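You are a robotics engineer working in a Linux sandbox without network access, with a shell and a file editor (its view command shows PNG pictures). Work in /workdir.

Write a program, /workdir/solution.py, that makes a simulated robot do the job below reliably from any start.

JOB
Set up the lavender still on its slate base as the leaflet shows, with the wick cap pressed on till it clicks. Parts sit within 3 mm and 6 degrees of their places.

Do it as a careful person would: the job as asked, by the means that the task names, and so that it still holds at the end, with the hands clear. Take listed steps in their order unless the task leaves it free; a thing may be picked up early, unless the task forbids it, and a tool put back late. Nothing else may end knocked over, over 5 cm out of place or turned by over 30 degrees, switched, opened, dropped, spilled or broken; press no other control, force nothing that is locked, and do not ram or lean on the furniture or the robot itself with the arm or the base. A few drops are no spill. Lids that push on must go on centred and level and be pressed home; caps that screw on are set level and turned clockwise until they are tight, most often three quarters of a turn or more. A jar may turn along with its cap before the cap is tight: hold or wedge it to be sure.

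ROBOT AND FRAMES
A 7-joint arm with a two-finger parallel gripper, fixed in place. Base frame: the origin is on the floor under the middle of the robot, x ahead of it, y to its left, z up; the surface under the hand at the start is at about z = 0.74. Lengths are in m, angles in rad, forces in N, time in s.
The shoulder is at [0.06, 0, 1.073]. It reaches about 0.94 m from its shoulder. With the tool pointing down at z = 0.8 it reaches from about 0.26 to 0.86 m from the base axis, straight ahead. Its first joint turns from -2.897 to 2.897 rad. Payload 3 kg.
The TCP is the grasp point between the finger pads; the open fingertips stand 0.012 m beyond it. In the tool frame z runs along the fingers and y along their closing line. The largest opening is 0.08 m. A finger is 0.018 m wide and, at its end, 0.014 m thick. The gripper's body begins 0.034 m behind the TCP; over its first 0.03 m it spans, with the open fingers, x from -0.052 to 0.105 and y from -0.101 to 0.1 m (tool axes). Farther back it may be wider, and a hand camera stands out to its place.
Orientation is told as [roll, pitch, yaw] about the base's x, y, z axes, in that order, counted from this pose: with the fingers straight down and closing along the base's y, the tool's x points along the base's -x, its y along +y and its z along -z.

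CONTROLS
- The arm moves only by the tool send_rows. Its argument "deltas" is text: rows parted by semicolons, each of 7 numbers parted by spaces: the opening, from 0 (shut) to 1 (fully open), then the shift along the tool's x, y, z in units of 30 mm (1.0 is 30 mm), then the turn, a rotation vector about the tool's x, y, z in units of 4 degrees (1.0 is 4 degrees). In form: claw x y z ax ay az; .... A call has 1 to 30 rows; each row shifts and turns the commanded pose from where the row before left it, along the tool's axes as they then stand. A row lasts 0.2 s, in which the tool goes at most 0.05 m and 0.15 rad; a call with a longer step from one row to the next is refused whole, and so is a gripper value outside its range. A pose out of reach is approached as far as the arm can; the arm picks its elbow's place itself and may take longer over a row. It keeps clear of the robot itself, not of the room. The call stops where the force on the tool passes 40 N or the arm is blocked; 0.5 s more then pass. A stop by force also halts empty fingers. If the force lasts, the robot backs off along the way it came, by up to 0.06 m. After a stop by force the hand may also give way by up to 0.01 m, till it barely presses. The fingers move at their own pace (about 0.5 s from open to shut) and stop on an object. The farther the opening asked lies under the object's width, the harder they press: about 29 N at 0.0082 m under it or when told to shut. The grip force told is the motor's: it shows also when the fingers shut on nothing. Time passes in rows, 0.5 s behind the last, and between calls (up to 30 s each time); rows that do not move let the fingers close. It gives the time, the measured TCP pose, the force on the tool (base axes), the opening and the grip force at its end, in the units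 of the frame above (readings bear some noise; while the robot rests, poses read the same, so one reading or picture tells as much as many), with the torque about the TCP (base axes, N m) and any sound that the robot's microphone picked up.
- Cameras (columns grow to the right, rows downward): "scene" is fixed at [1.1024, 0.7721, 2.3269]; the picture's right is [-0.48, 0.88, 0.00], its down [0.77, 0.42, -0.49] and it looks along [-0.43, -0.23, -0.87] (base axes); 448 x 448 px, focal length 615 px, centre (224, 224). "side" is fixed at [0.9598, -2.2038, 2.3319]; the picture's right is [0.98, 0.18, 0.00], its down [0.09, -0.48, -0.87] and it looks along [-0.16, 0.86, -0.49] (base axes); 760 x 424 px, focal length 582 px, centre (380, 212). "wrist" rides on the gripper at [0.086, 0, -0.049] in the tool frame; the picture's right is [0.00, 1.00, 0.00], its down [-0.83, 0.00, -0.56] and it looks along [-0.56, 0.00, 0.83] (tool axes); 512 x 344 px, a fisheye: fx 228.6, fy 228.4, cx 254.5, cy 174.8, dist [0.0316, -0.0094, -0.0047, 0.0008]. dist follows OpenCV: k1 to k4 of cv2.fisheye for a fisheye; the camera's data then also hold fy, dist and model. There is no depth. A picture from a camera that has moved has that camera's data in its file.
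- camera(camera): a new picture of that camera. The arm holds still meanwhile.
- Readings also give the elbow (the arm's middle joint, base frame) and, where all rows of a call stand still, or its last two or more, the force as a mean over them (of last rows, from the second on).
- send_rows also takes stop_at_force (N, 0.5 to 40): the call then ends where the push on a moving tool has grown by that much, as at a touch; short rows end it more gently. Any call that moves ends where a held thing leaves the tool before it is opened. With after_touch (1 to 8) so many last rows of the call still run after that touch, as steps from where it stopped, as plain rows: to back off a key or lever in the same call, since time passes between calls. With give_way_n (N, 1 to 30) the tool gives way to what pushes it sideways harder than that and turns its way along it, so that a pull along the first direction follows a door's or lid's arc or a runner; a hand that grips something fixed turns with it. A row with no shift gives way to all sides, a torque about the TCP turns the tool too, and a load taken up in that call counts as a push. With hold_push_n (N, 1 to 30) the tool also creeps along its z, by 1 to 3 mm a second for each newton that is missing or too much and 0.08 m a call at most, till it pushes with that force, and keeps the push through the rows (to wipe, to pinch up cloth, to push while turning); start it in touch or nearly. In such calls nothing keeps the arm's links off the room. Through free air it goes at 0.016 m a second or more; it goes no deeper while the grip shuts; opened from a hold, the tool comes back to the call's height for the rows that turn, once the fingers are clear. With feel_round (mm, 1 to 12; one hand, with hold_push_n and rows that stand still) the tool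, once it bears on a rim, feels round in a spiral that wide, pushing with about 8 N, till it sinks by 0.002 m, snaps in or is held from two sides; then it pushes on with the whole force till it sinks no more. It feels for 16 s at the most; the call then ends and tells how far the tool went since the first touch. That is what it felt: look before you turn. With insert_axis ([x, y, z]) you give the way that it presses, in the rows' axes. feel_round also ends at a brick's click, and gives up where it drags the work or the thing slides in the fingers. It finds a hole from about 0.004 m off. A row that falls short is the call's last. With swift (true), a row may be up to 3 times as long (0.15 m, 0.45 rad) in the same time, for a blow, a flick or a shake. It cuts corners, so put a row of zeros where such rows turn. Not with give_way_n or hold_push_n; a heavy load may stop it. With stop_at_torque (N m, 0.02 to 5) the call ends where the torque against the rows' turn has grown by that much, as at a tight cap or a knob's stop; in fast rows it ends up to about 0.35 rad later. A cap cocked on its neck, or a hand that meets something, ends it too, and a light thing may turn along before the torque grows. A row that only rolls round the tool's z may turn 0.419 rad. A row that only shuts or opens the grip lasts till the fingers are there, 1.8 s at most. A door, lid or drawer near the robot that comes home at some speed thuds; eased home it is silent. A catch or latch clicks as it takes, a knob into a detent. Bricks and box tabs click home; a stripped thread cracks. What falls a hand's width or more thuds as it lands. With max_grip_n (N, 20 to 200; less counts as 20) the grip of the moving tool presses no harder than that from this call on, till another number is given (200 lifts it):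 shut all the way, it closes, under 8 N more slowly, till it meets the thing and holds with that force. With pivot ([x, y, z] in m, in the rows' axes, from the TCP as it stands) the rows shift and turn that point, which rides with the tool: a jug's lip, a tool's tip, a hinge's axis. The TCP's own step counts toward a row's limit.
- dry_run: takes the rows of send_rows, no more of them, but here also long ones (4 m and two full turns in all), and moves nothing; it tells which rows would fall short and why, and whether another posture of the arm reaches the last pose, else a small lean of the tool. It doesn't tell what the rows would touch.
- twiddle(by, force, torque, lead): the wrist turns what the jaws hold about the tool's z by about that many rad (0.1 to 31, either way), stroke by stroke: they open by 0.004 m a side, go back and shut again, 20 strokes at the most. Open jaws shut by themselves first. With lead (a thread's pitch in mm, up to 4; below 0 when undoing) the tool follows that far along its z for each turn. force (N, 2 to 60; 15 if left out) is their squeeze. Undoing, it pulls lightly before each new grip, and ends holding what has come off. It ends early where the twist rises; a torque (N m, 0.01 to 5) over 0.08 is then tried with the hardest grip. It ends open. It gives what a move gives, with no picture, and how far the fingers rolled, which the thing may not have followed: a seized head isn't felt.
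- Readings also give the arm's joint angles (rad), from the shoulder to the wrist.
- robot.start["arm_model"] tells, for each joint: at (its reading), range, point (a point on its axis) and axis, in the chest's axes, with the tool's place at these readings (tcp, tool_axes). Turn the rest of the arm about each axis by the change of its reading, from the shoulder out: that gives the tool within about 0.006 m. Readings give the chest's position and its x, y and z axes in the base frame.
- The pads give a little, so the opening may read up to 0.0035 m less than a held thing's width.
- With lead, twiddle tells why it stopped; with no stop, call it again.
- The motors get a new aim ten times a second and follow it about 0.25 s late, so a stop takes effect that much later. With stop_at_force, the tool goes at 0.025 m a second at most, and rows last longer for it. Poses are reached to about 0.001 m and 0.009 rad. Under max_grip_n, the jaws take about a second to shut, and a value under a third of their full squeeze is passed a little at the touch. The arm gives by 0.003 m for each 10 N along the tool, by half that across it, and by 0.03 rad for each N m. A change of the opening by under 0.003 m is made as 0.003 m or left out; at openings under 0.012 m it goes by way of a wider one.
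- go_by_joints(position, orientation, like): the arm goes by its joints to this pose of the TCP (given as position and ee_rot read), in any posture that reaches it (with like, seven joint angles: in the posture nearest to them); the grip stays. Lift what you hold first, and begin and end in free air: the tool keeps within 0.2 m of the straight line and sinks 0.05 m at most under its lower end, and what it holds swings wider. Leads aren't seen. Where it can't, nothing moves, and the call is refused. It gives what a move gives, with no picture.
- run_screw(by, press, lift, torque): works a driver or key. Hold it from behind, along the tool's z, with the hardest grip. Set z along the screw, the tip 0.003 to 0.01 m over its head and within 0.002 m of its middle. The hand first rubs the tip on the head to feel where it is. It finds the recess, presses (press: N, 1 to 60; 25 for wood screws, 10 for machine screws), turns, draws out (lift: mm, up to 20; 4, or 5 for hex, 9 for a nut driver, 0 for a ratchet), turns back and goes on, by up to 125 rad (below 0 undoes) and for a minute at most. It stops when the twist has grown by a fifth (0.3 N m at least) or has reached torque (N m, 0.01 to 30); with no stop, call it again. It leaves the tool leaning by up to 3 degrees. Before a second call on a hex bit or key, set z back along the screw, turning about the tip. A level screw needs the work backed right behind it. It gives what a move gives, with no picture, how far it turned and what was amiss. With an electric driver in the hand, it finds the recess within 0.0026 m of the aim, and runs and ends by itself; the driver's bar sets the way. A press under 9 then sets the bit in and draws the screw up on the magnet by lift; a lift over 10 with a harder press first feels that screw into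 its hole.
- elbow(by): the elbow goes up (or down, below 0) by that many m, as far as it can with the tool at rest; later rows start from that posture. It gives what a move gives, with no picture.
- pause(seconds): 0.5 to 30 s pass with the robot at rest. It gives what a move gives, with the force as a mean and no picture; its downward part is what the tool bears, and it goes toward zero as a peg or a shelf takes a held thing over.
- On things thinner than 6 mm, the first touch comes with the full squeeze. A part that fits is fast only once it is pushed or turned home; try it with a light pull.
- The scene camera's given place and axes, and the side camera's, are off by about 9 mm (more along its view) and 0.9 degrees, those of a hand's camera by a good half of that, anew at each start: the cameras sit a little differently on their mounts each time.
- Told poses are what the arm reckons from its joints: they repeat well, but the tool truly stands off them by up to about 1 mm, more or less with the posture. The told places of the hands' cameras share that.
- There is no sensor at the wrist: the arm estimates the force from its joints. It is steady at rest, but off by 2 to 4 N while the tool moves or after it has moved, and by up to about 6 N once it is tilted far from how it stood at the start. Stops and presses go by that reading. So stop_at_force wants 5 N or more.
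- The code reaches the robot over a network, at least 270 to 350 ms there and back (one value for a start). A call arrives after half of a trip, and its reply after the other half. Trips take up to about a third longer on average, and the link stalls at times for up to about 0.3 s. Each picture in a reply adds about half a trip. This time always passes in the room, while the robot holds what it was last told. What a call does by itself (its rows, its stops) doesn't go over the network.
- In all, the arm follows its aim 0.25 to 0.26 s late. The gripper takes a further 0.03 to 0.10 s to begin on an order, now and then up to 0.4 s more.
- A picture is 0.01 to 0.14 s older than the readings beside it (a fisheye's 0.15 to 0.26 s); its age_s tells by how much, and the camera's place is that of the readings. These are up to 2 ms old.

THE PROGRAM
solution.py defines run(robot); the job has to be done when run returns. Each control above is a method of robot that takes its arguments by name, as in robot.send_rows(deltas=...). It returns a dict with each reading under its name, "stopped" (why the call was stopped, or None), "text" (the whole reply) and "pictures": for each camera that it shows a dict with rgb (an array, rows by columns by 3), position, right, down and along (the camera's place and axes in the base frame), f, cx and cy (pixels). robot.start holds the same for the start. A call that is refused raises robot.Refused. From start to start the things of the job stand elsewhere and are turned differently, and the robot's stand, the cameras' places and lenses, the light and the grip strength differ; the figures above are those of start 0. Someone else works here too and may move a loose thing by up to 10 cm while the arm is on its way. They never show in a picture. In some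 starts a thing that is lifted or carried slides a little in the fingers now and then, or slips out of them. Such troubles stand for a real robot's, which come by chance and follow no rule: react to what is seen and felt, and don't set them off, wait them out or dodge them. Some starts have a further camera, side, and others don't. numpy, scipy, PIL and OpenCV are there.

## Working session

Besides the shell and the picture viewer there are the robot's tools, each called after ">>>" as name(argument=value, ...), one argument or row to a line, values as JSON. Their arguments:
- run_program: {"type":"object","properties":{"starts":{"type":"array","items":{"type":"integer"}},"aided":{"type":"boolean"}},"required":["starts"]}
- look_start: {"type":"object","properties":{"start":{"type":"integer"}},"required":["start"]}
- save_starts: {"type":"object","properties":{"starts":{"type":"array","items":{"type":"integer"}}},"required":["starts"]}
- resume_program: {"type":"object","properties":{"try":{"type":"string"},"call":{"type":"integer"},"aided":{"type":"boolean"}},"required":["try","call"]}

Start 0 reads:
clock: 0.0
position: [0.3499, 0.4369, 1.0807]
ee_rot: [0.0, 0.0, 0.0]
contact_force: [0.0, 0.0, 0.0]
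wrist_torque: [0.0, 0.0, 0.0]
gripper_width: 0.08
gripper_force: 0.2
joint angles: [0.979, -0.075, 0.007, 2.133, 0.0, 1.084, 0.984]
elbow: [0.0918, 0.0488, 1.3939]
chest position: [-0.0, 0.0, 1.0729]
chest axes: [[1.0, 0.0, 0.0], [0.0, 1.0, 0.0], [0.0, 0.0, 1.0]]
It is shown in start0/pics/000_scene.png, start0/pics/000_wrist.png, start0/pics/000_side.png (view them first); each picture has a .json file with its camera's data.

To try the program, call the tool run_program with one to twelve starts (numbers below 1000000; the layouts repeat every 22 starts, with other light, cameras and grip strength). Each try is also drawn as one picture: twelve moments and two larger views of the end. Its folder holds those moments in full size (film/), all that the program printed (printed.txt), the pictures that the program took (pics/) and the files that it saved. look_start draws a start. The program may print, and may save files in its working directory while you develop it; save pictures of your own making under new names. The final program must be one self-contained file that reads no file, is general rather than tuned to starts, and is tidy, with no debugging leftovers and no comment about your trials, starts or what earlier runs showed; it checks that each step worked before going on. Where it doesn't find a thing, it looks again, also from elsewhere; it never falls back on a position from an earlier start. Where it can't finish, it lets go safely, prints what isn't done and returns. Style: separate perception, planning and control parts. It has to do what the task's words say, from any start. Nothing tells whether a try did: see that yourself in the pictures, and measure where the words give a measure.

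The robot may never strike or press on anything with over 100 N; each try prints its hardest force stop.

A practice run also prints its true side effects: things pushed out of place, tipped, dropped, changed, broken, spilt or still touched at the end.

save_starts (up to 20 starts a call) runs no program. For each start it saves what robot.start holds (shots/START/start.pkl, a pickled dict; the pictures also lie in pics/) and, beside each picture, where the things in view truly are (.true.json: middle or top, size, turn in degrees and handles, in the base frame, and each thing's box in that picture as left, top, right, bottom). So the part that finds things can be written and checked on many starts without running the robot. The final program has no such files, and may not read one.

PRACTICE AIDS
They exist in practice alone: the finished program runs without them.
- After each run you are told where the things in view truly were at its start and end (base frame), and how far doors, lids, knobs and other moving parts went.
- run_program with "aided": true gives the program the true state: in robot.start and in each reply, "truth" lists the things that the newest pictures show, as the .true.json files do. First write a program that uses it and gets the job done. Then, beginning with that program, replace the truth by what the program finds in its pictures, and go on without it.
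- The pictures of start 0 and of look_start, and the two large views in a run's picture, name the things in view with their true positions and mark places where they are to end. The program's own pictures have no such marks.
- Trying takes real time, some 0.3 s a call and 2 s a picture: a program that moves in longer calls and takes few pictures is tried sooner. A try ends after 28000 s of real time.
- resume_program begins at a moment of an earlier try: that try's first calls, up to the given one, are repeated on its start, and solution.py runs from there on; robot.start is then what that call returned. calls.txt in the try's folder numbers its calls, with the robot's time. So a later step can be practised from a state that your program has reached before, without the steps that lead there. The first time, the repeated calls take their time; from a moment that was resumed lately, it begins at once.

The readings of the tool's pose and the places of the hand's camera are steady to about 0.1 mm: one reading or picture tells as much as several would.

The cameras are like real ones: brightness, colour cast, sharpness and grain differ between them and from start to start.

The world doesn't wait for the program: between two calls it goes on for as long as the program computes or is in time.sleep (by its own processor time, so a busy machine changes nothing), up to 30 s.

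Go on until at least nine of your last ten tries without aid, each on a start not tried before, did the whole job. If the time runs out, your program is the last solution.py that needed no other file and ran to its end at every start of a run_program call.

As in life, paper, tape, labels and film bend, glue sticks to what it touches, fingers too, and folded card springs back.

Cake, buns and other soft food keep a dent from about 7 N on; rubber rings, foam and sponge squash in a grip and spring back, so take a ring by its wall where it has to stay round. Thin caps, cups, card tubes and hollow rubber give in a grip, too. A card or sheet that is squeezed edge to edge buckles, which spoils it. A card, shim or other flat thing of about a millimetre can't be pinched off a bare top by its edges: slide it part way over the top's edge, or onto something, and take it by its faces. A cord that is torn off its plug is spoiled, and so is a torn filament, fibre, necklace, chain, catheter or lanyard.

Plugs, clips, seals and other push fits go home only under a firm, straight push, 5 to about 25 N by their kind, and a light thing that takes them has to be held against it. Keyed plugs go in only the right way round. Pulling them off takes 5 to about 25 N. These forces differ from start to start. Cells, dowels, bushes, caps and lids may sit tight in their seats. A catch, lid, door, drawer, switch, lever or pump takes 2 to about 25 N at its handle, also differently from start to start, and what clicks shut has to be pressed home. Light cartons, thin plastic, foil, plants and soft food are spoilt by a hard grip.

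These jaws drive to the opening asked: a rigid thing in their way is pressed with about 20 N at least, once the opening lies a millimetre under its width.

```bash
cd /workdir; ls -laR . | head -50; for f in start0/pics/*.json; do echo $f; cat $f; echo; done; nproc; python3 -c "import cv2, numpy, scipy; print(cv2.__version__, numpy.__version__, scipy.__version__)"
```

```text
.:
total 16
drwxr-xr-x  4 agent agent 4096 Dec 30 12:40 .
drwxr-xr-x 22 root  root  4096 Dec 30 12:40 ..
drwxr-xr-x  2 agent agent 4096 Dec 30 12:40 pics
drwxr-xr-x  3 agent agent 4096 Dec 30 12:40 start0

./pics:
total 8
drwxr-xr-x 2 agent agent 4096 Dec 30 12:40 .
drwxr-xr-x 4 agent agent 4096 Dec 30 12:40 ..

./start0:
total 12
drwxr-xr-x 3 agent agent 4096 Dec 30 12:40 .
drwxr-xr-x 4 agent agent 4096 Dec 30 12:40 ..
drwxr-xr-x 2 agent agent 4096 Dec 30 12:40 pics

./start0/pics:
total 1172
drwxr-xr-x 2 agent agent   4096 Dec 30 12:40 .
drwxr-xr-x 3 agent agent   4096 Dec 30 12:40 ..
-rw-r--r-- 1 agent agent    198 Jan  1  1970 000_scene.json
-rw-r--r-- 1 agent agent 330540 Jan  1  1970 000_scene.png
-rw-r--r-- 1 agent agent    198 Jan  1  1970 000_side.json
-rw-r--r-- 1 agent agent 549239 Jan  1  1970 000_side.png
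-rw-r--r-- 1 agent agent    272 Jan  1  1970 000_wrist.json
-rw-r--r-- 1 agent agent 291883 Jan  1  1970 000_wrist.png
start0/pics/000_scene.json
{"position": [1.1024, 0.7721, 2.3269], "right": [-0.4796, 0.8775, 0.0], "down": [0.7668, 0.4191, -0.4862], "along": [-0.4266, -0.2331, -0.8739], "f": 615.4, "cx": 224.0, "cy": 224.0, "age_s": 0.101}
start0/pics/000_side.json
{"position": [0.9598, -2.2038, 2.3319], "right": [0.9828, 0.1844, 0.0], "down": [0.0896, -0.4777, -0.8739], "along": [-0.1612, 0.8589, -0.4861], "f": 582.5, "cx": 380.0, "cy": 212.0, "age_s": 0.059}
start0/pics/000_wrist.json
{"position": [0.2647, 0.4388, 1.13], "right": [-0.0002, 1.0, -0.0016], "down": [0.8263, 0.0011, 0.5632], "along": [0.5632, -0.0012, -0.8263], "f": 228.6, "cx": 254.5, "cy": 174.8, "fy": 228.4, "dist": [0.0316, -0.0094, -0.0047, 0.0008], "model": "fisheye", "age_s": 0.213}
2
4.12.0 2.3.5 1.16.1
```

View /workdir/start0/pics/000_scene.png

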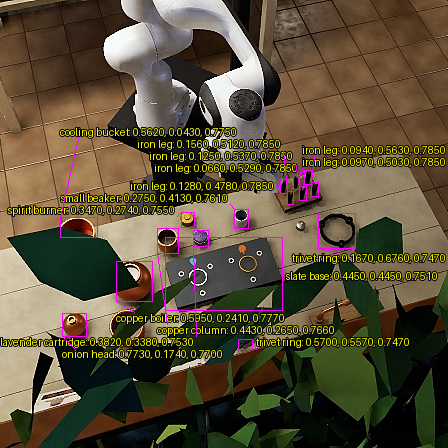

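View /workdir/start0/pics/000_wrist.png

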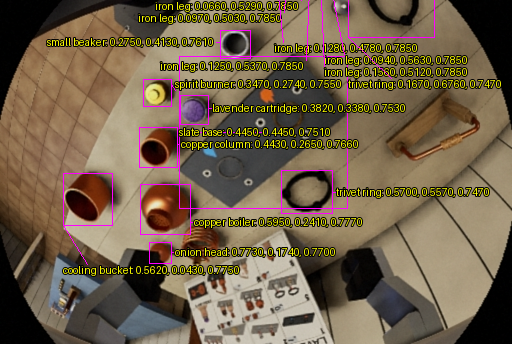

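View /workdir/start0/pics/000_side.png

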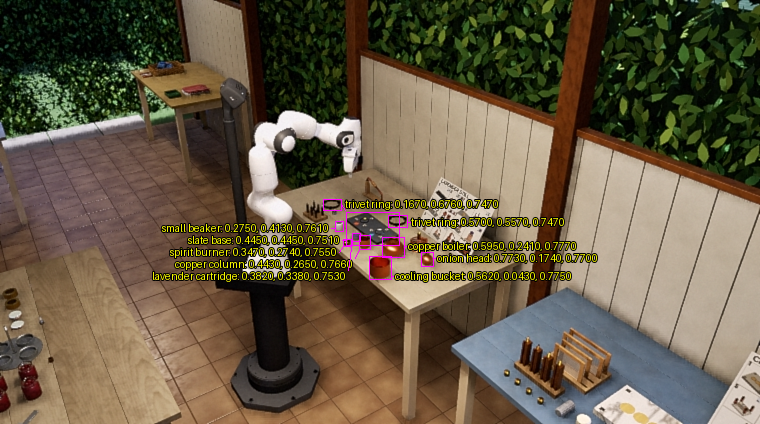

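>>> save_starts(
  starts=[0,1,2,3,4,5,6,7,8,9,10,11,12,13,14,15,16,17,18,19],
)

```text
shots/0: start.pkl, pics/000_scene.true.json, pics/000_wrist.true.json, pics/000_side.true.json
shots/1: start.pkl, pics/000_scene.true.json, pics/000_wrist.true.json
shots/2: start.pkl, pics/000_scene.true.json, pics/000_wrist.true.json, pics/000_side.true.json
shots/3: start.pkl, pics/000_scene.true.json, pics/000_wrist.true.json, pics/000_side.true.json
shots/4: start.pkl, pics/000_scene.true.json, pics/000_wrist.true.json, pics/000_side.true.json
shots/5: start.pkl, pics/000_scene.true.json, pics/000_wrist.true.json, pics/000_side.true.json
shots/6: start.pkl, pics/000_scene.true.json, pics/000_wrist.true.json, pics/000_side.true.json
shots/7: start.pkl, pics/000_scene.true.json, pics/000_wrist.true.json, pics/000_side.true.json
shots/8: start.pkl, pics/000_scene.true.json, pics/000_wrist.true.json
shots/9: start.pkl, pics/000_scene.true.json, pics/000_wrist.true.json, pics/000_side.true.json
shots/10: start.pkl, pics/000_scene.true.json, pics/000_wrist.true.json, pics/000_side.true.json
shots/11: start.pkl, pics/000_scene.true.json, pics/000_wrist.true.json, pics/000_side.true.json
shots/12: start.pkl, pics/000_scene.true.json, pics/000_wrist.true.json, pics/000_side.true.json
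shots/13: start.pkl, pics/000_scene.true.json, pics/000_wrist.true.json, pics/000_side.true.json
shots/14: start.pkl, pics/000_scene.true.json, pics/000_wrist.true.json, pics/000_side.true.json
shots/15: start.pkl, pics/000_scene.true.json, pics/000_wrist.true.json, pics/000_side.true.json
shots/16: start.pkl, pics/000_scene.true.json, pics/000_wrist.true.json, pics/000_side.true.json
shots/17: start.pkl, pics/000_scene.true.json, pics/000_wrist.true.json, pics/000_side.true.json
shots/18: start.pkl, pics/000_scene.true.json, pics/000_wrist.true.json, pics/000_side.true.json
shots/19: start.pkl, pics/000_scene.true.json, pics/000_wrist.true.json, pics/000_side.true.json
```

>>> look_start(
  start=1,
)

```text
clock: 0.0
position: [-0.048, 0.4201, 1.0105]
ee_rot: [0.0, 0.0, 0.0]
contact_force: [0.0, 0.0, 0.0]
wrist_torque: [0.0, 0.0, 0.0]
gripper_width: 0.08
gripper_force: 0.0
joint angles: [1.171, -0.326, 0.644, 2.52, 0.248, 0.901, 1.632]
elbow: [-0.001, -0.016, 1.3929]
chest position: [-0.0001, 0.0001, 1.073]
chest axes: [[1.0, 0.0002, 0.0], [-0.0002, 1.0, 0.0], [0.0, 0.0, 1.0]]
pictures: runs/002_start1/pics/000_scene.png, runs/002_start1/pics/000_wrist.png
```

```bash
cd /workdir; ls shots/0 shots/0/pics runs/*; cat shots/0/pics/000_scene.true.json | python3 -m json.tool | head -300; python3 -c "
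import pickle
d=pickle.load(open('shots/0/start.pkl','rb'))
for k,v in d.items():
    if k!='pictures': print(k,':',v)
print({k:list(v.keys()) for k,v in d['pictures'].items()})
"
```

```text
runs/002_start1:
pics

shots/0:
pics
start.pkl

shots/0/pics:
000_scene.json
000_scene.png
000_scene.true.json
000_side.json
000_side.png
000_side.true.json
000_wrist.json
000_wrist.png
000_wrist.true.json
{
    "time_s": 0.0,
    "things": [
        {
            "name": "slate base",
            "centre": [
                0.445,
                0.445,
                0.751
            ],
            "size": [
                0.3,
                0.14,
                0.022
            ],
            "yaw": -45.0,
            "tilt": 0,
            "foot_top_z": [
                0.74,
                0.762
            ],
            "box": [
                165,
                237,
                282,
                310
            ]
        },
        {
            "name": "iron leg",
            "centre": [
                0.066,
                0.529,
                0.785
            ],
            "size": [
                0.014,
                0.014,
                0.072
            ],
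            "yaw": -40.0,
            "tilt": 0,
            "foot_top_z": [
                0.749,
                0.821
            ],
            "box": [
                304,
                170,
                311,
                184
            ]
        },
        {
            "name": "iron leg",
            "centre": [
                0.097,
                0.503,
                0.785
            ],
            "size": [
                0.014,
                0.014,
                0.072
            ],
            "yaw": -40.0,
            "tilt": 0,
            "foot_top_z": [
                0.749,
                0.821
            ],
            "box": [
                293,
                175,
                299,
                189
            ]
        },
        {
            "name": "iron leg",
            "centre": [
                0.128,
                0.478,
                0.785
            ],
            "size": [
                0.014,
                0.014,
                0.072
            ],
            "yaw": -40.0,
            "tilt": 0,
            "foot_top_z": [
                0.749,
                0.821
            ],
            "box": [
                280,
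                179,
                287,
                193
            ]
        },
        {
            "name": "iron leg",
            "centre": [
                0.094,
                0.563,
                0.785
            ],
            "size": [
                0.014,
                0.014,
                0.072
            ],
            "yaw": -40.0,
            "tilt": 0,
            "foot_top_z": [
                0.749,
                0.821
            ],
            "box": [
                311,
                182,
                318,
                196
            ]
        },
        {
            "name": "iron leg",
            "centre": [
                0.125,
                0.537,
                0.785
            ],
            "size": [
                0.014,
                0.014,
                0.072
            ],
            "yaw": -40.0,
            "tilt": 0,
            "foot_top_z": [
                0.749,
                0.821
            ],
            "box": [
                299,
                186,
                306,
                200
            ]
        },
        {
            "name": "iron leg",
            "centre": [
                0.156,
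                0.512,
                0.785
            ],
            "size": [
                0.014,
                0.014,
                0.072
            ],
            "yaw": -40.0,
            "tilt": 0,
            "foot_top_z": [
                0.749,
                0.821
            ],
            "box": [
                287,
                191,
                293,
                204
            ]
        },
        {
            "name": "trivet ring",
            "centre": [
                0.57,
                0.557,
                0.747
            ],
            "size": [
                0.103,
                0.109,
                0.014
            ],
            "yaw": -56.0,
            "tilt": 0,
            "foot_top_z": [
                0.74,
                0.754
            ],
            "box": [
                238,
                339,
                252,
                349
            ]
        },
        {
            "name": "trivet ring",
            "centre": [
                0.167,
                0.676,
                0.747
            ],
            "size": [
                0.103,
                0.109,
                0.014
            ],
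            "yaw": -53.0,
            "tilt": 0,
            "foot_top_z": [
                0.74,
                0.754
            ],
            "box": [
                318,
                213,
                355,
                248
            ]
        },
        {
            "name": "spirit burner",
            "centre": [
                0.347,
                0.274,
                0.755
            ],
            "size": [
                0.04,
                0.04,
                0.029
            ],
            "yaw": -140.0,
            "tilt": 0,
            "foot_top_z": [
                0.74,
                0.769
            ],
            "box": [
                181,
                212,
                194,
                227
            ]
        },
        {
            "name": "small beaker",
            "centre": [
                0.275,
                0.413,
                0.761
            ],
            "size": [
                0.04,
                0.04,
                0.042
            ],
            "yaw": -58.0,
            "tilt": 0,
            "foot_top_z": [
                0.74,
                0.782
            ],
            "box": [
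                234,
                209,
                248,
                228
            ]
        },
        {
            "name": "copper boiler",
            "centre": [
                0.595,
                0.241,
                0.777
            ],
            "size": [
                0.108,
                0.108,
                0.074
            ],
            "yaw": -44.0,
            "tilt": 0,
            "foot_top_z": [
                0.74,
                0.814
            ],
            "box": [
                116,
                261,
                152,
stopped : None
text : clock: 0.0
position: [0.3499, 0.4369, 1.0807]
ee_rot: [0.0, 0.0, 0.0]
contact_force: [0.0, 0.0, 0.0]
wrist_torque: [0.0, 0.0, 0.0]
gripper_width: 0.08
gripper_force: 0.2
joint angles: [0.979, -0.075, 0.007, 2.133, 0.0, 1.084, 0.984]
elbow: [0.0918, 0.0488, 1.3939]
chest position: [-0.0, 0.0, 1.0729]
chest axes: [[1.0, 0.0, 0.0], [0.0, 1.0, 0.0], [0.0, 0.0, 1.0]]
clock : 0.0
position : [0.3499, 0.4369, 1.0807]
ee_rot : [0.0, 0.0, 0.0]
contact_force : [0.0, 0.0, 0.0]
wrist_torque : [0.0, 0.0, 0.0]
gripper_width : 0.08
gripper_force : 0.2
joint angles : [0.979, -0.075, 0.007, 2.133, 0.0, 1.084, 0.984]
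elbow : [0.0918, 0.0488, 1.3939]
chest position : [-0.0, 0.0, 1.0729]
chest axes : [[1.0, 0.0, 0.0], [0.0, 1.0, 0.0], [0.0, 0.0, 1.0]]
arm_model : {'at': [0.97843, -0.0754, 0.00646, 2.13262, 0.00035, 1.08455, 0.98454], 'range': [[-2.86234, 2.86234], [-1.72788, 1.72788], [-2.86234, 2.86234], [0.10472, 3.03687], [-2.86234, 2.86234], [-0.57596, 3.12414], [-3.64774, 2.07694]], 'point': [[0.06, 0.0, 0.0], [0.06, 0.0, 0.0], [0.0467, -0.0197, 0.3151], [0.0922, 0.0488, 0.3213], [0.3013, 0.3638, 0.2147], [0.3013, 0.3638, 0.2147], [0.35, 0.437, 0.1077]], 'axis': [[0.0, 0.0, 1.0], [-0.8296, 0.5583, 0.0], [-0.042, -0.0624, 0.9972], [-0.8332, 0.553, -0.0005], [0.489, 0.7364, -0.4675], [-0.8331, 0.5531, -0.0002], [0.0, -0.0003, -1.0]], 'slides': [False, False, False, False, False, False, False], 'tcp': [0.35, 0.437, 0.0077], 'tool_axes': [[-1.0, -0.0002, 0.0], [-0.0002, 1.0, -0.0003], [0.0, -0.0003, -1.0]]}
{'scene': ['position', 'right', 'down', 'along', 'f', 'cx', 'cy', 'age_s', 'rgb'], 'wrist': ['position', 'right', 'down', 'along', 'f', 'cx', 'cy', 'fy', 'dist', 'model', 'age_s', 'rgb'], 'side': ['position', 'right', 'down', 'along', 'f', 'cx', 'cy', 'age_s', 'rgb']}
```

View /workdir/runs/002_start1/pics/000_scene.png

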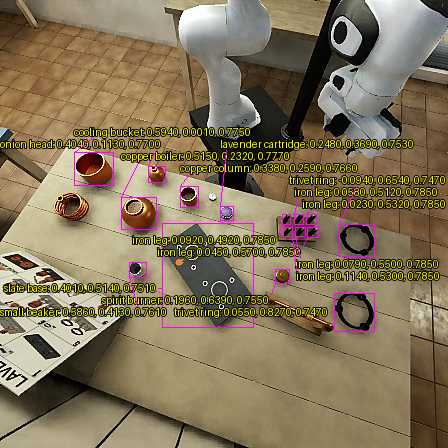

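View /workdir/runs/002_start1/pics/000_wrist.png

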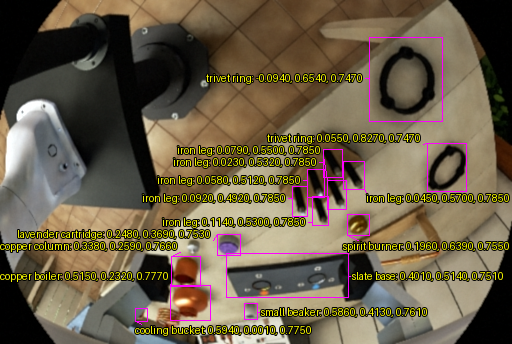

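```bash
cd /workdir; python3 -c "
import json,glob
for s in range(20):
    seen={}
    for f in sorted(glob.glob(f'shots/{s}/pics/*.true.json')):
        d=json.load(open(f))
        if s==0: print(d.keys())
        for t in d['things']:
            seen[(t['name'],tuple(t['centre']))]=t
    if s<3:
        print('--',s)
        for k,t in sorted(seen.items()):
            print({a:b for a,b in t.items() if a!='box'})
    else:
        print(s,sorted(set(k[0] for k in seen)))
"
```

```text
dict_keys(['time_s', 'things'])
dict_keys(['time_s', 'things'])
dict_keys(['time_s', 'things'])
-- 0
{'name': 'cooling bucket', 'centre': [0.562, 0.043, 0.775], 'size': [0.102, 0.102, 0.07], 'yaw': 105.0, 'tilt': 0, 'foot_top_z': [0.74, 0.81]}
{'name': 'copper boiler', 'centre': [0.595, 0.241, 0.777], 'size': [0.108, 0.108, 0.074], 'yaw': -44.0, 'tilt': 0, 'foot_top_z': [0.74, 0.814]}
{'name': 'copper column', 'centre': [0.443, 0.265, 0.766], 'size': [0.056, 0.056, 0.052], 'yaw': -130.0, 'tilt': 0, 'foot_top_z': [0.74, 0.792]}
{'name': 'iron leg', 'centre': [0.066, 0.529, 0.785], 'size': [0.014, 0.014, 0.072], 'yaw': -40.0, 'tilt': 0, 'foot_top_z': [0.749, 0.821]}
{'name': 'iron leg', 'centre': [0.094, 0.563, 0.785], 'size': [0.014, 0.014, 0.072], 'yaw': -40.0, 'tilt': 0, 'foot_top_z': [0.749, 0.821]}
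{'name': 'iron leg', 'centre': [0.097, 0.503, 0.785], 'size': [0.014, 0.014, 0.072], 'yaw': -40.0, 'tilt': 0, 'foot_top_z': [0.749, 0.821]}
{'name': 'iron leg', 'centre': [0.125, 0.537, 0.785], 'size': [0.014, 0.014, 0.072], 'yaw': -40.0, 'tilt': 0, 'foot_top_z': [0.749, 0.821]}
{'name': 'iron leg', 'centre': [0.128, 0.478, 0.785], 'size': [0.014, 0.014, 0.072], 'yaw': -40.0, 'tilt': 0, 'foot_top_z': [0.749, 0.821]}
{'name': 'iron leg', 'centre': [0.156, 0.512, 0.785], 'size': [0.014, 0.014, 0.072], 'yaw': -40.0, 'tilt': 0, 'foot_top_z': [0.749, 0.821]}
{'name': 'lavender cartridge', 'centre': [0.382, 0.338, 0.753], 'size': [0.044, 0.044, 0.026], 'yaw': -99.0, 'tilt': 0, 'foot_top_z': [0.74, 0.766]}
{'name': 'onion head', 'centre': [0.773, 0.174, 0.77], 'size': [0.06, 0.06, 0.06], 'yaw': -69.0, 'tilt': 0, 'foot_top_z': [0.74, 0.8]}
{'name': 'slate base', 'centre': [0.445, 0.445, 0.751], 'size': [0.3, 0.14, 0.022], 'yaw': -45.0, 'tilt': 0, 'foot_top_z': [0.74, 0.762]}
{'name': 'small beaker', 'centre': [0.275, 0.413, 0.761], 'size': [0.04, 0.04, 0.042], 'yaw': -58.0, 'tilt': 0, 'foot_top_z': [0.74, 0.782]}
{'name': 'spirit burner', 'centre': [0.347, 0.274, 0.755], 'size': [0.04, 0.04, 0.029], 'yaw': -140.0, 'tilt': 0, 'foot_top_z': [0.74, 0.769]}
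{'name': 'trivet ring', 'centre': [0.167, 0.676, 0.747], 'size': [0.103, 0.109, 0.014], 'yaw': -53.0, 'tilt': 0, 'foot_top_z': [0.74, 0.754]}
{'name': 'trivet ring', 'centre': [0.57, 0.557, 0.747], 'size': [0.103, 0.109, 0.014], 'yaw': -56.0, 'tilt': 0, 'foot_top_z': [0.74, 0.754]}
-- 1
{'name': 'cooling bucket', 'centre': [0.594, 0.001, 0.775], 'size': [0.102, 0.102, 0.07], 'yaw': 176.0, 'tilt': 0, 'foot_top_z': [0.74, 0.81]}
{'name': 'copper boiler', 'centre': [0.515, 0.232, 0.777], 'size': [0.108, 0.108, 0.074], 'yaw': -100.0, 'tilt': 0, 'foot_top_z': [0.74, 0.814]}
{'name': 'copper column', 'centre': [0.338, 0.259, 0.766], 'size': [0.056, 0.056, 0.052], 'yaw': 64.0, 'tilt': 0, 'foot_top_z': [0.74, 0.792]}
{'name': 'iron leg', 'centre': [0.023, 0.532, 0.785], 'size': [0.014, 0.014, 0.072], 'yaw': -30.0, 'tilt': 0, 'foot_top_z': [0.749, 0.821]}
{'name': 'iron leg', 'centre': [0.045, 0.57, 0.785], 'size': [0.014, 0.014, 0.072], 'yaw': -30.0, 'tilt': 0, 'foot_top_z': [0.749, 0.821]}
{'name': 'iron leg', 'centre': [0.058, 0.512, 0.785], 'size': [0.014, 0.014, 0.072], 'yaw': -30.0, 'tilt': 0, 'foot_top_z': [0.749, 0.821]}
{'name': 'iron leg', 'centre': [0.079, 0.55, 0.785], 'size': [0.014, 0.014, 0.072], 'yaw': -30.0, 'tilt': 0, 'foot_top_z': [0.749, 0.821]}
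{'name': 'iron leg', 'centre': [0.092, 0.492, 0.785], 'size': [0.014, 0.014, 0.072], 'yaw': -30.0, 'tilt': 0, 'foot_top_z': [0.749, 0.821]}
{'name': 'iron leg', 'centre': [0.114, 0.53, 0.785], 'size': [0.014, 0.014, 0.072], 'yaw': -30.0, 'tilt': 0, 'foot_top_z': [0.749, 0.821]}
{'name': 'lavender cartridge', 'centre': [0.248, 0.369, 0.753], 'size': [0.044, 0.044, 0.026], 'yaw': 165.0, 'tilt': 0, 'foot_top_z': [0.74, 0.766]}
{'name': 'onion head', 'centre': [0.404, 0.113, 0.77], 'size': [0.06, 0.06, 0.06], 'yaw': 109.0, 'tilt': 0, 'foot_top_z': [0.74, 0.8]}
{'name': 'slate base', 'centre': [0.401, 0.514, 0.751], 'size': [0.3, 0.14, 0.022], 'yaw': 99.0, 'tilt': 0, 'foot_top_z': [0.74, 0.762]}
{'name': 'small beaker', 'centre': [0.586, 0.413, 0.761], 'size': [0.04, 0.04, 0.042], 'yaw': 46.0, 'tilt': 0, 'foot_top_z': [0.74, 0.782]}
{'name': 'spirit burner', 'centre': [0.196, 0.639, 0.755], 'size': [0.04, 0.04, 0.029], 'yaw': -35.0, 'tilt': 0, 'foot_top_z': [0.74, 0.769]}
{'name': 'trivet ring', 'centre': [-0.094, 0.654, 0.747], 'size': [0.103, 0.109, 0.014], 'yaw': -132.0, 'tilt': 0, 'foot_top_z': [0.74, 0.754]}
{'name': 'trivet ring', 'centre': [0.055, 0.827, 0.747], 'size': [0.103, 0.109, 0.014], 'yaw': 115.0, 'tilt': 0, 'foot_top_z': [0.74, 0.754]}
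-- 2
{'name': 'cooling bucket', 'centre': [0.665, 0.023, 0.775], 'size': [0.102, 0.102, 0.07], 'yaw': 134.0, 'tilt': 0, 'foot_top_z': [0.74, 0.81]}
{'name': 'cooling coil', 'centre': [0.795, 0.197, 0.783], 'size': [0.09, 0.09, 0.086], 'yaw': 95.0, 'tilt': 0, 'foot_top_z': [0.74, 0.826]}
{'name': 'copper boiler', 'centre': [0.701, 0.353, 0.777], 'size': [0.108, 0.108, 0.074], 'yaw': 163.0, 'tilt': 0, 'foot_top_z': [0.74, 0.814]}
{'name': 'copper column', 'centre': [0.474, 0.217, 0.766], 'size': [0.056, 0.056, 0.052], 'yaw': 44.0, 'tilt': 0, 'foot_top_z': [0.74, 0.792]}
{'name': 'iron leg', 'centre': [0.14, 0.471, 0.785], 'size': [0.014, 0.014, 0.072], 'yaw': -47.0, 'tilt': 0, 'foot_top_z': [0.749, 0.821]}
{'name': 'iron leg', 'centre': [0.145, 0.53, 0.785], 'size': [0.014, 0.014, 0.072], 'yaw': -47.0, 'tilt': 0, 'foot_top_z': [0.749, 0.821]}
{'name': 'iron leg', 'centre': [0.167, 0.441, 0.785], 'size': [0.014, 0.014, 0.072], 'yaw': -47.0, 'tilt': 0, 'foot_top_z': [0.749, 0.821]}
{'name': 'iron leg', 'centre': [0.172, 0.501, 0.785], 'size': [0.014, 0.014, 0.072], 'yaw': -47.0, 'tilt': 0, 'foot_top_z': [0.749, 0.821]}
{'name': 'iron leg', 'centre': [0.2, 0.471, 0.785], 'size': [0.014, 0.014, 0.072], 'yaw': -47.0, 'tilt': 0, 'foot_top_z': [0.749, 0.821]}
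{'name': 'lavender cartridge', 'centre': [0.349, 0.473, 0.753], 'size': [0.044, 0.044, 0.026], 'yaw': -66.0, 'tilt': 0, 'foot_top_z': [0.74, 0.766]}
{'name': 'onion head', 'centre': [0.533, 0.059, 0.77], 'size': [0.06, 0.06, 0.06], 'yaw': -35.0, 'tilt': 0, 'foot_top_z': [0.74, 0.8]}
{'name': 'slate base', 'centre': [0.498, 0.524, 0.751], 'size': [0.3, 0.14, 0.022], 'yaw': 135.0, 'tilt': 0, 'foot_top_z': [0.74, 0.762]}
{'name': 'small beaker', 'centre': [0.523, 0.281, 0.761], 'size': [0.04, 0.04, 0.042], 'yaw': -23.0, 'tilt': 0, 'foot_top_z': [0.74, 0.782]}
{'name': 'spirit burner', 'centre': [0.387, 0.174, 0.755], 'size': [0.04, 0.04, 0.029], 'yaw': 110.0, 'tilt': 0, 'foot_top_z': [0.74, 0.769]}
{'name': 'trivet ring', 'centre': [0.082, 0.762, 0.747], 'size': [0.103, 0.109, 0.014], 'yaw': -152.0, 'tilt': 0, 'foot_top_z': [0.74, 0.754]}
{'name': 'trivet ring', 'centre': [0.234, 0.637, 0.747], 'size': [0.103, 0.109, 0.014], 'yaw': -57.0, 'tilt': 0, 'foot_top_z': [0.74, 0.754]}
3 ['cooling bucket', 'copper boiler', 'copper column', 'iron leg', 'lavender cartridge', 'onion head', 'slate base', 'small beaker', 'spirit burner', 'trivet ring']
4 ['cooling bucket', 'copper boiler', 'copper column', 'iron leg', 'lavender cartridge', 'onion head', 'slate base', 'small beaker', 'spirit burner', 'trivet ring']
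5 ['cooling bucket', 'copper boiler', 'copper column', 'iron leg', 'lavender cartridge', 'onion head', 'slate base', 'small beaker', 'spirit burner', 'trivet ring']
6 ['cooling bucket', 'cooling coil', 'copper boiler', 'copper column', 'iron leg', 'lavender cartridge', 'onion head', 'slate base', 'small beaker', 'spirit burner', 'swan neck pipe', 'trivet ring', 'wick cap']
7 ['cooling bucket', 'copper boiler', 'copper column', 'iron leg', 'lavender cartridge', 'onion head', 'slate base', 'small beaker', 'spirit burner', 'trivet ring']
8 ['cooling bucket', 'copper boiler', 'copper column', 'iron leg', 'lavender cartridge', 'onion head', 'slate base', 'small beaker', 'spirit burner', 'trivet ring']
9 ['cooling bucket', 'copper boiler', 'copper column', 'iron leg', 'lavender cartridge', 'onion head', 'slate base', 'small beaker', 'spirit burner', 'trivet ring']
10 ['cooling bucket', 'copper boiler', 'copper column', 'iron leg', 'lavender cartridge', 'onion head', 'slate base', 'small beaker', 'spirit burner', 'trivet ring']
11 ['cooling bucket', 'cooling coil', 'copper boiler', 'copper column', 'lavender cartridge', 'onion head', 'slate base', 'small beaker', 'spirit burner', 'swan neck pipe', 'trivet ring', 'wick cap']
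12 ['cooling bucket', 'copper boiler', 'copper column', 'iron leg', 'lavender cartridge', 'onion head', 'slate base', 'small beaker', 'spirit burner', 'trivet ring']
13 ['cooling bucket', 'copper boiler', 'copper column', 'iron leg', 'lavender cartridge', 'onion head', 'slate base', 'small beaker', 'spirit burner', 'trivet ring']
14 ['cooling bucket', 'copper boiler', 'copper column', 'iron leg', 'lavender cartridge', 'onion head', 'slate base', 'small beaker', 'spirit burner', 'trivet ring']
15 ['cooling bucket', 'copper boiler', 'copper column', 'iron leg', 'lavender cartridge', 'onion head', 'slate base', 'small beaker', 'spirit burner', 'trivet ring']
16 ['cooling bucket', 'copper boiler', 'copper column', 'iron leg', 'lavender cartridge', 'onion head', 'slate base', 'small beaker', 'spirit burner', 'trivet ring']
17 ['cooling bucket', 'copper boiler', 'copper column', 'iron leg', 'lavender cartridge', 'onion head', 'slate base', 'small beaker', 'spirit burner', 'trivet ring']
18 ['cooling bucket', 'copper boiler', 'copper column', 'iron leg', 'lavender cartridge', 'onion head', 'slate base', 'small beaker', 'spirit burner', 'trivet ring']
19 ['cooling bucket', 'cooling coil', 'copper boiler', 'copper column', 'iron leg', 'lavender cartridge', 'onion head', 'slate base', 'small beaker', 'spirit burner', 'trivet ring']
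```

```bash
cd /workdir; mkdir -p view; python3 -c "
import pickle,cv2,numpy as np
for g in range(0,20,6):
    ims=[]
    for s in range(g,g+6):
        if s<20:
            d=pickle.load(open(f'shots/{s}/start.pkl','rb'))
            im=d['pictures']['scene']['rgb']
            print(s,im.shape,d['pictures']['wrist']['rgb'].shape,d['position'],d['pictures']['scene']['position'],d['pictures']['wrist']['f'])
            im=cv2.resize(im,(600,600),interpolation=cv2.INTER_CUBIC)
        else: im=np.zeros((600,600,3),np.uint8)
        ims.append(im)
    M=np.vstack([np.hstack(ims[:3]),np.hstack(ims[3:])])
    cv2.imwrite(f'view/scenes{g}.png',M[...,::-1])
"
```

```text
0 (448, 448, 3) (344, 512, 3) [0.3499, 0.4369, 1.0807] [1.1024 0.7721 2.3269] 228.6
1 (448, 448, 3) (344, 512, 3) [-0.048, 0.4201, 1.0105] [0.3979 0.6459 1.4522] 228.6
2 (448, 448, 3) (344, 512, 3) [0.3938, 0.2838, 0.9839] [ 1.1849 -1.7213  2.2805] 228.6
3 (448, 448, 3) (344, 512, 3) [0.2054, 0.4619, 1.0613] [ 1.0514 -2.263   1.9411] 228.6
4 (448, 448, 3) (344, 512, 3) [0.3301, 0.4521, 1.0562] [ 1.2796 -1.6998  1.991 ] 228.6
5 (448, 448, 3) (344, 512, 3) [0.06, 0.3746, 0.9875] [ 1.2738 -1.7398  2.1845] 228.6
6 (448, 448, 3) (344, 512, 3) [0.4198, 0.051, 1.0435] [0.0542 0.646  1.4523] 228.6
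7 (448, 448, 3) (344, 512, 3) [0.4546, 0.0323, 1.0291] [ 1.0732 -2.1122  1.9388] 228.6
8 (448, 448, 3) (344, 512, 3) [-0.0694, 0.4045, 1.0017] [0.3981 0.6462 1.4521] 228.6
9 (448, 448, 3) (344, 512, 3) [0.4012, 0.1275, 1.0851] [ 1.273  -1.6181  1.8814] 228.6
10 (448, 448, 3) (344, 512, 3) [0.3718, 0.4185, 1.0792] [ 1.2176 -2.1866  1.8754] 228.6
11 (448, 448, 3) (344, 512, 3) [0.4714, 0.114, 0.9992] [ 1.433  -3.1402  1.9062] 228.6
12 (448, 448, 3) (344, 512, 3) [0.3996, 0.2985, 1.0503] [ 0.8609 -2.5056  1.825 ] 228.6
13 (448, 448, 3) (344, 512, 3) [0.2984, 0.325, 0.9838] [1.4164 0.2298 1.9815] 228.6
14 (448, 448, 3) (344, 512, 3) [-0.0169, 0.4762, 1.0204] [ 0.843  -2.4467  2.3252] 228.6
15 (448, 448, 3) (344, 512, 3) [0.1888, 0.3366, 1.0126] [ 1.3757 -2.4994  2.2093] 228.6
16 (448, 448, 3) (344, 512, 3) [0.3679, 0.3162, 1.0257] [ 0.9894 -2.4372  2.075 ] 228.6
17 (448, 448, 3) (344, 512, 3) [0.3601, 0.3644, 1.0854] [ 1.2299 -2.745   2.3344] 228.6
18 (448, 448, 3) (344, 512, 3) [0.2274, 0.3461, 1.0447] [ 1.541 -2.053  2.191] 228.6
19 (448, 448, 3) (344, 512, 3) [0.4763, 0.0933, 1.0186] [ 1.0005 -2.4394  1.7859] 228.6
```

```bash
cd /workdir; python3 -c "
import json,glob
for s in [6,11]:
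    seen={}
    for f in sorted(glob.glob(f'shots/{s}/pics/*.true.json')):
        d=json.load(open(f))
        print(f,len(d['things']))
        for t in d['things']:
            seen[(t['name'],tuple(t['centre']))]=t
    for k,t in sorted(seen.items()):
        if k[0] in ('swan neck pipe','wick cap','cooling coil','slate base'): print({a:b for a,b in t.items() if a!='box'})
for s in range(20):
    for f in sorted(glob.glob(f'shots/{s}/pics/*.true.json')):
        d=json.load(open(f))
        for t in d['things']:
            if t['name']=='slate base': a=t
    print(s,a['centre'],a['yaw'])
"
```

```text
shots/6/pics/000_scene.true.json 14
shots/6/pics/000_side.true.json 14
shots/6/pics/000_wrist.true.json 14
{'name': 'cooling coil', 'centre': [0.774, 0.213, 0.783], 'size': [0.09, 0.09, 0.086], 'yaw': -114.0, 'tilt': 0, 'foot_top_z': [0.74, 0.826]}
{'name': 'slate base', 'centre': [0.469, 0.501, 0.751], 'size': [0.3, 0.14, 0.022], 'yaw': -48.0, 'tilt': 0, 'foot_top_z': [0.74, 0.762]}
{'name': 'swan neck pipe', 'centre': [0.442, 0.827, 0.807], 'size': [0.158, 0.018, 0.11], 'yaw': -71.0, 'tilt': 0, 'foot_top_z': [0.752, 0.862]}
{'name': 'wick cap', 'centre': [0.32, 0.34, 0.752], 'size': [0.026, 0.026, 0.025], 'yaw': 84.0, 'tilt': 0, 'foot_top_z': [0.74, 0.765]}
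shots/11/pics/000_scene.true.json 13
shots/11/pics/000_side.true.json 13
shots/11/pics/000_wrist.true.json 13
{'name': 'cooling coil', 'centre': [0.766, 0.183, 0.783], 'size': [0.09, 0.09, 0.086], 'yaw': 14.0, 'tilt': 0, 'foot_top_z': [0.74, 0.826]}
{'name': 'slate base', 'centre': [0.498, 0.599, 0.751], 'size': [0.3, 0.14, 0.022], 'yaw': 29.0, 'tilt': 0, 'foot_top_z': [0.74, 0.762]}
{'name': 'swan neck pipe', 'centre': [0.387, 0.842, 0.807], 'size': [0.158, 0.018, 0.11], 'yaw': -32.0, 'tilt': 0, 'foot_top_z': [0.752, 0.862]}
{'name': 'wick cap', 'centre': [0.366, 0.297, 0.752], 'size': [0.026, 0.026, 0.025], 'yaw': -30.0, 'tilt': 0, 'foot_top_z': [0.74, 0.765]}
0 [0.445, 0.445, 0.751] -45.0
1 [0.401, 0.514, 0.751] 99.0
2 [0.498, 0.524, 0.751] 135.0
3 [0.429, 0.462, 0.751] -48.0
4 [0.448, 0.445, 0.751] -37.0
5 [0.527, 0.532, 0.751] -51.0
6 [0.469, 0.501, 0.751] -48.0
7 [0.432, 0.409, 0.751] -48.0
8 [0.444, 0.536, 0.751] 68.0
9 [0.436, 0.577, 0.751] -43.0
10 [0.595, 0.53, 0.751] -122.0
11 [0.498, 0.599, 0.751] 29.0
12 [0.41, 0.577, 0.751] 69.0
13 [0.516, 0.375, 0.751] -45.0
14 [0.437, 0.458, 0.751] -49.0
15 [0.521, 0.59, 0.751] -118.0
16 [0.534, 0.558, 0.751] 45.0
17 [0.562, 0.523, 0.751] 59.0
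18 [0.496, 0.582, 0.751] -119.0
19 [0.538, 0.595, 0.751] 47.0
```

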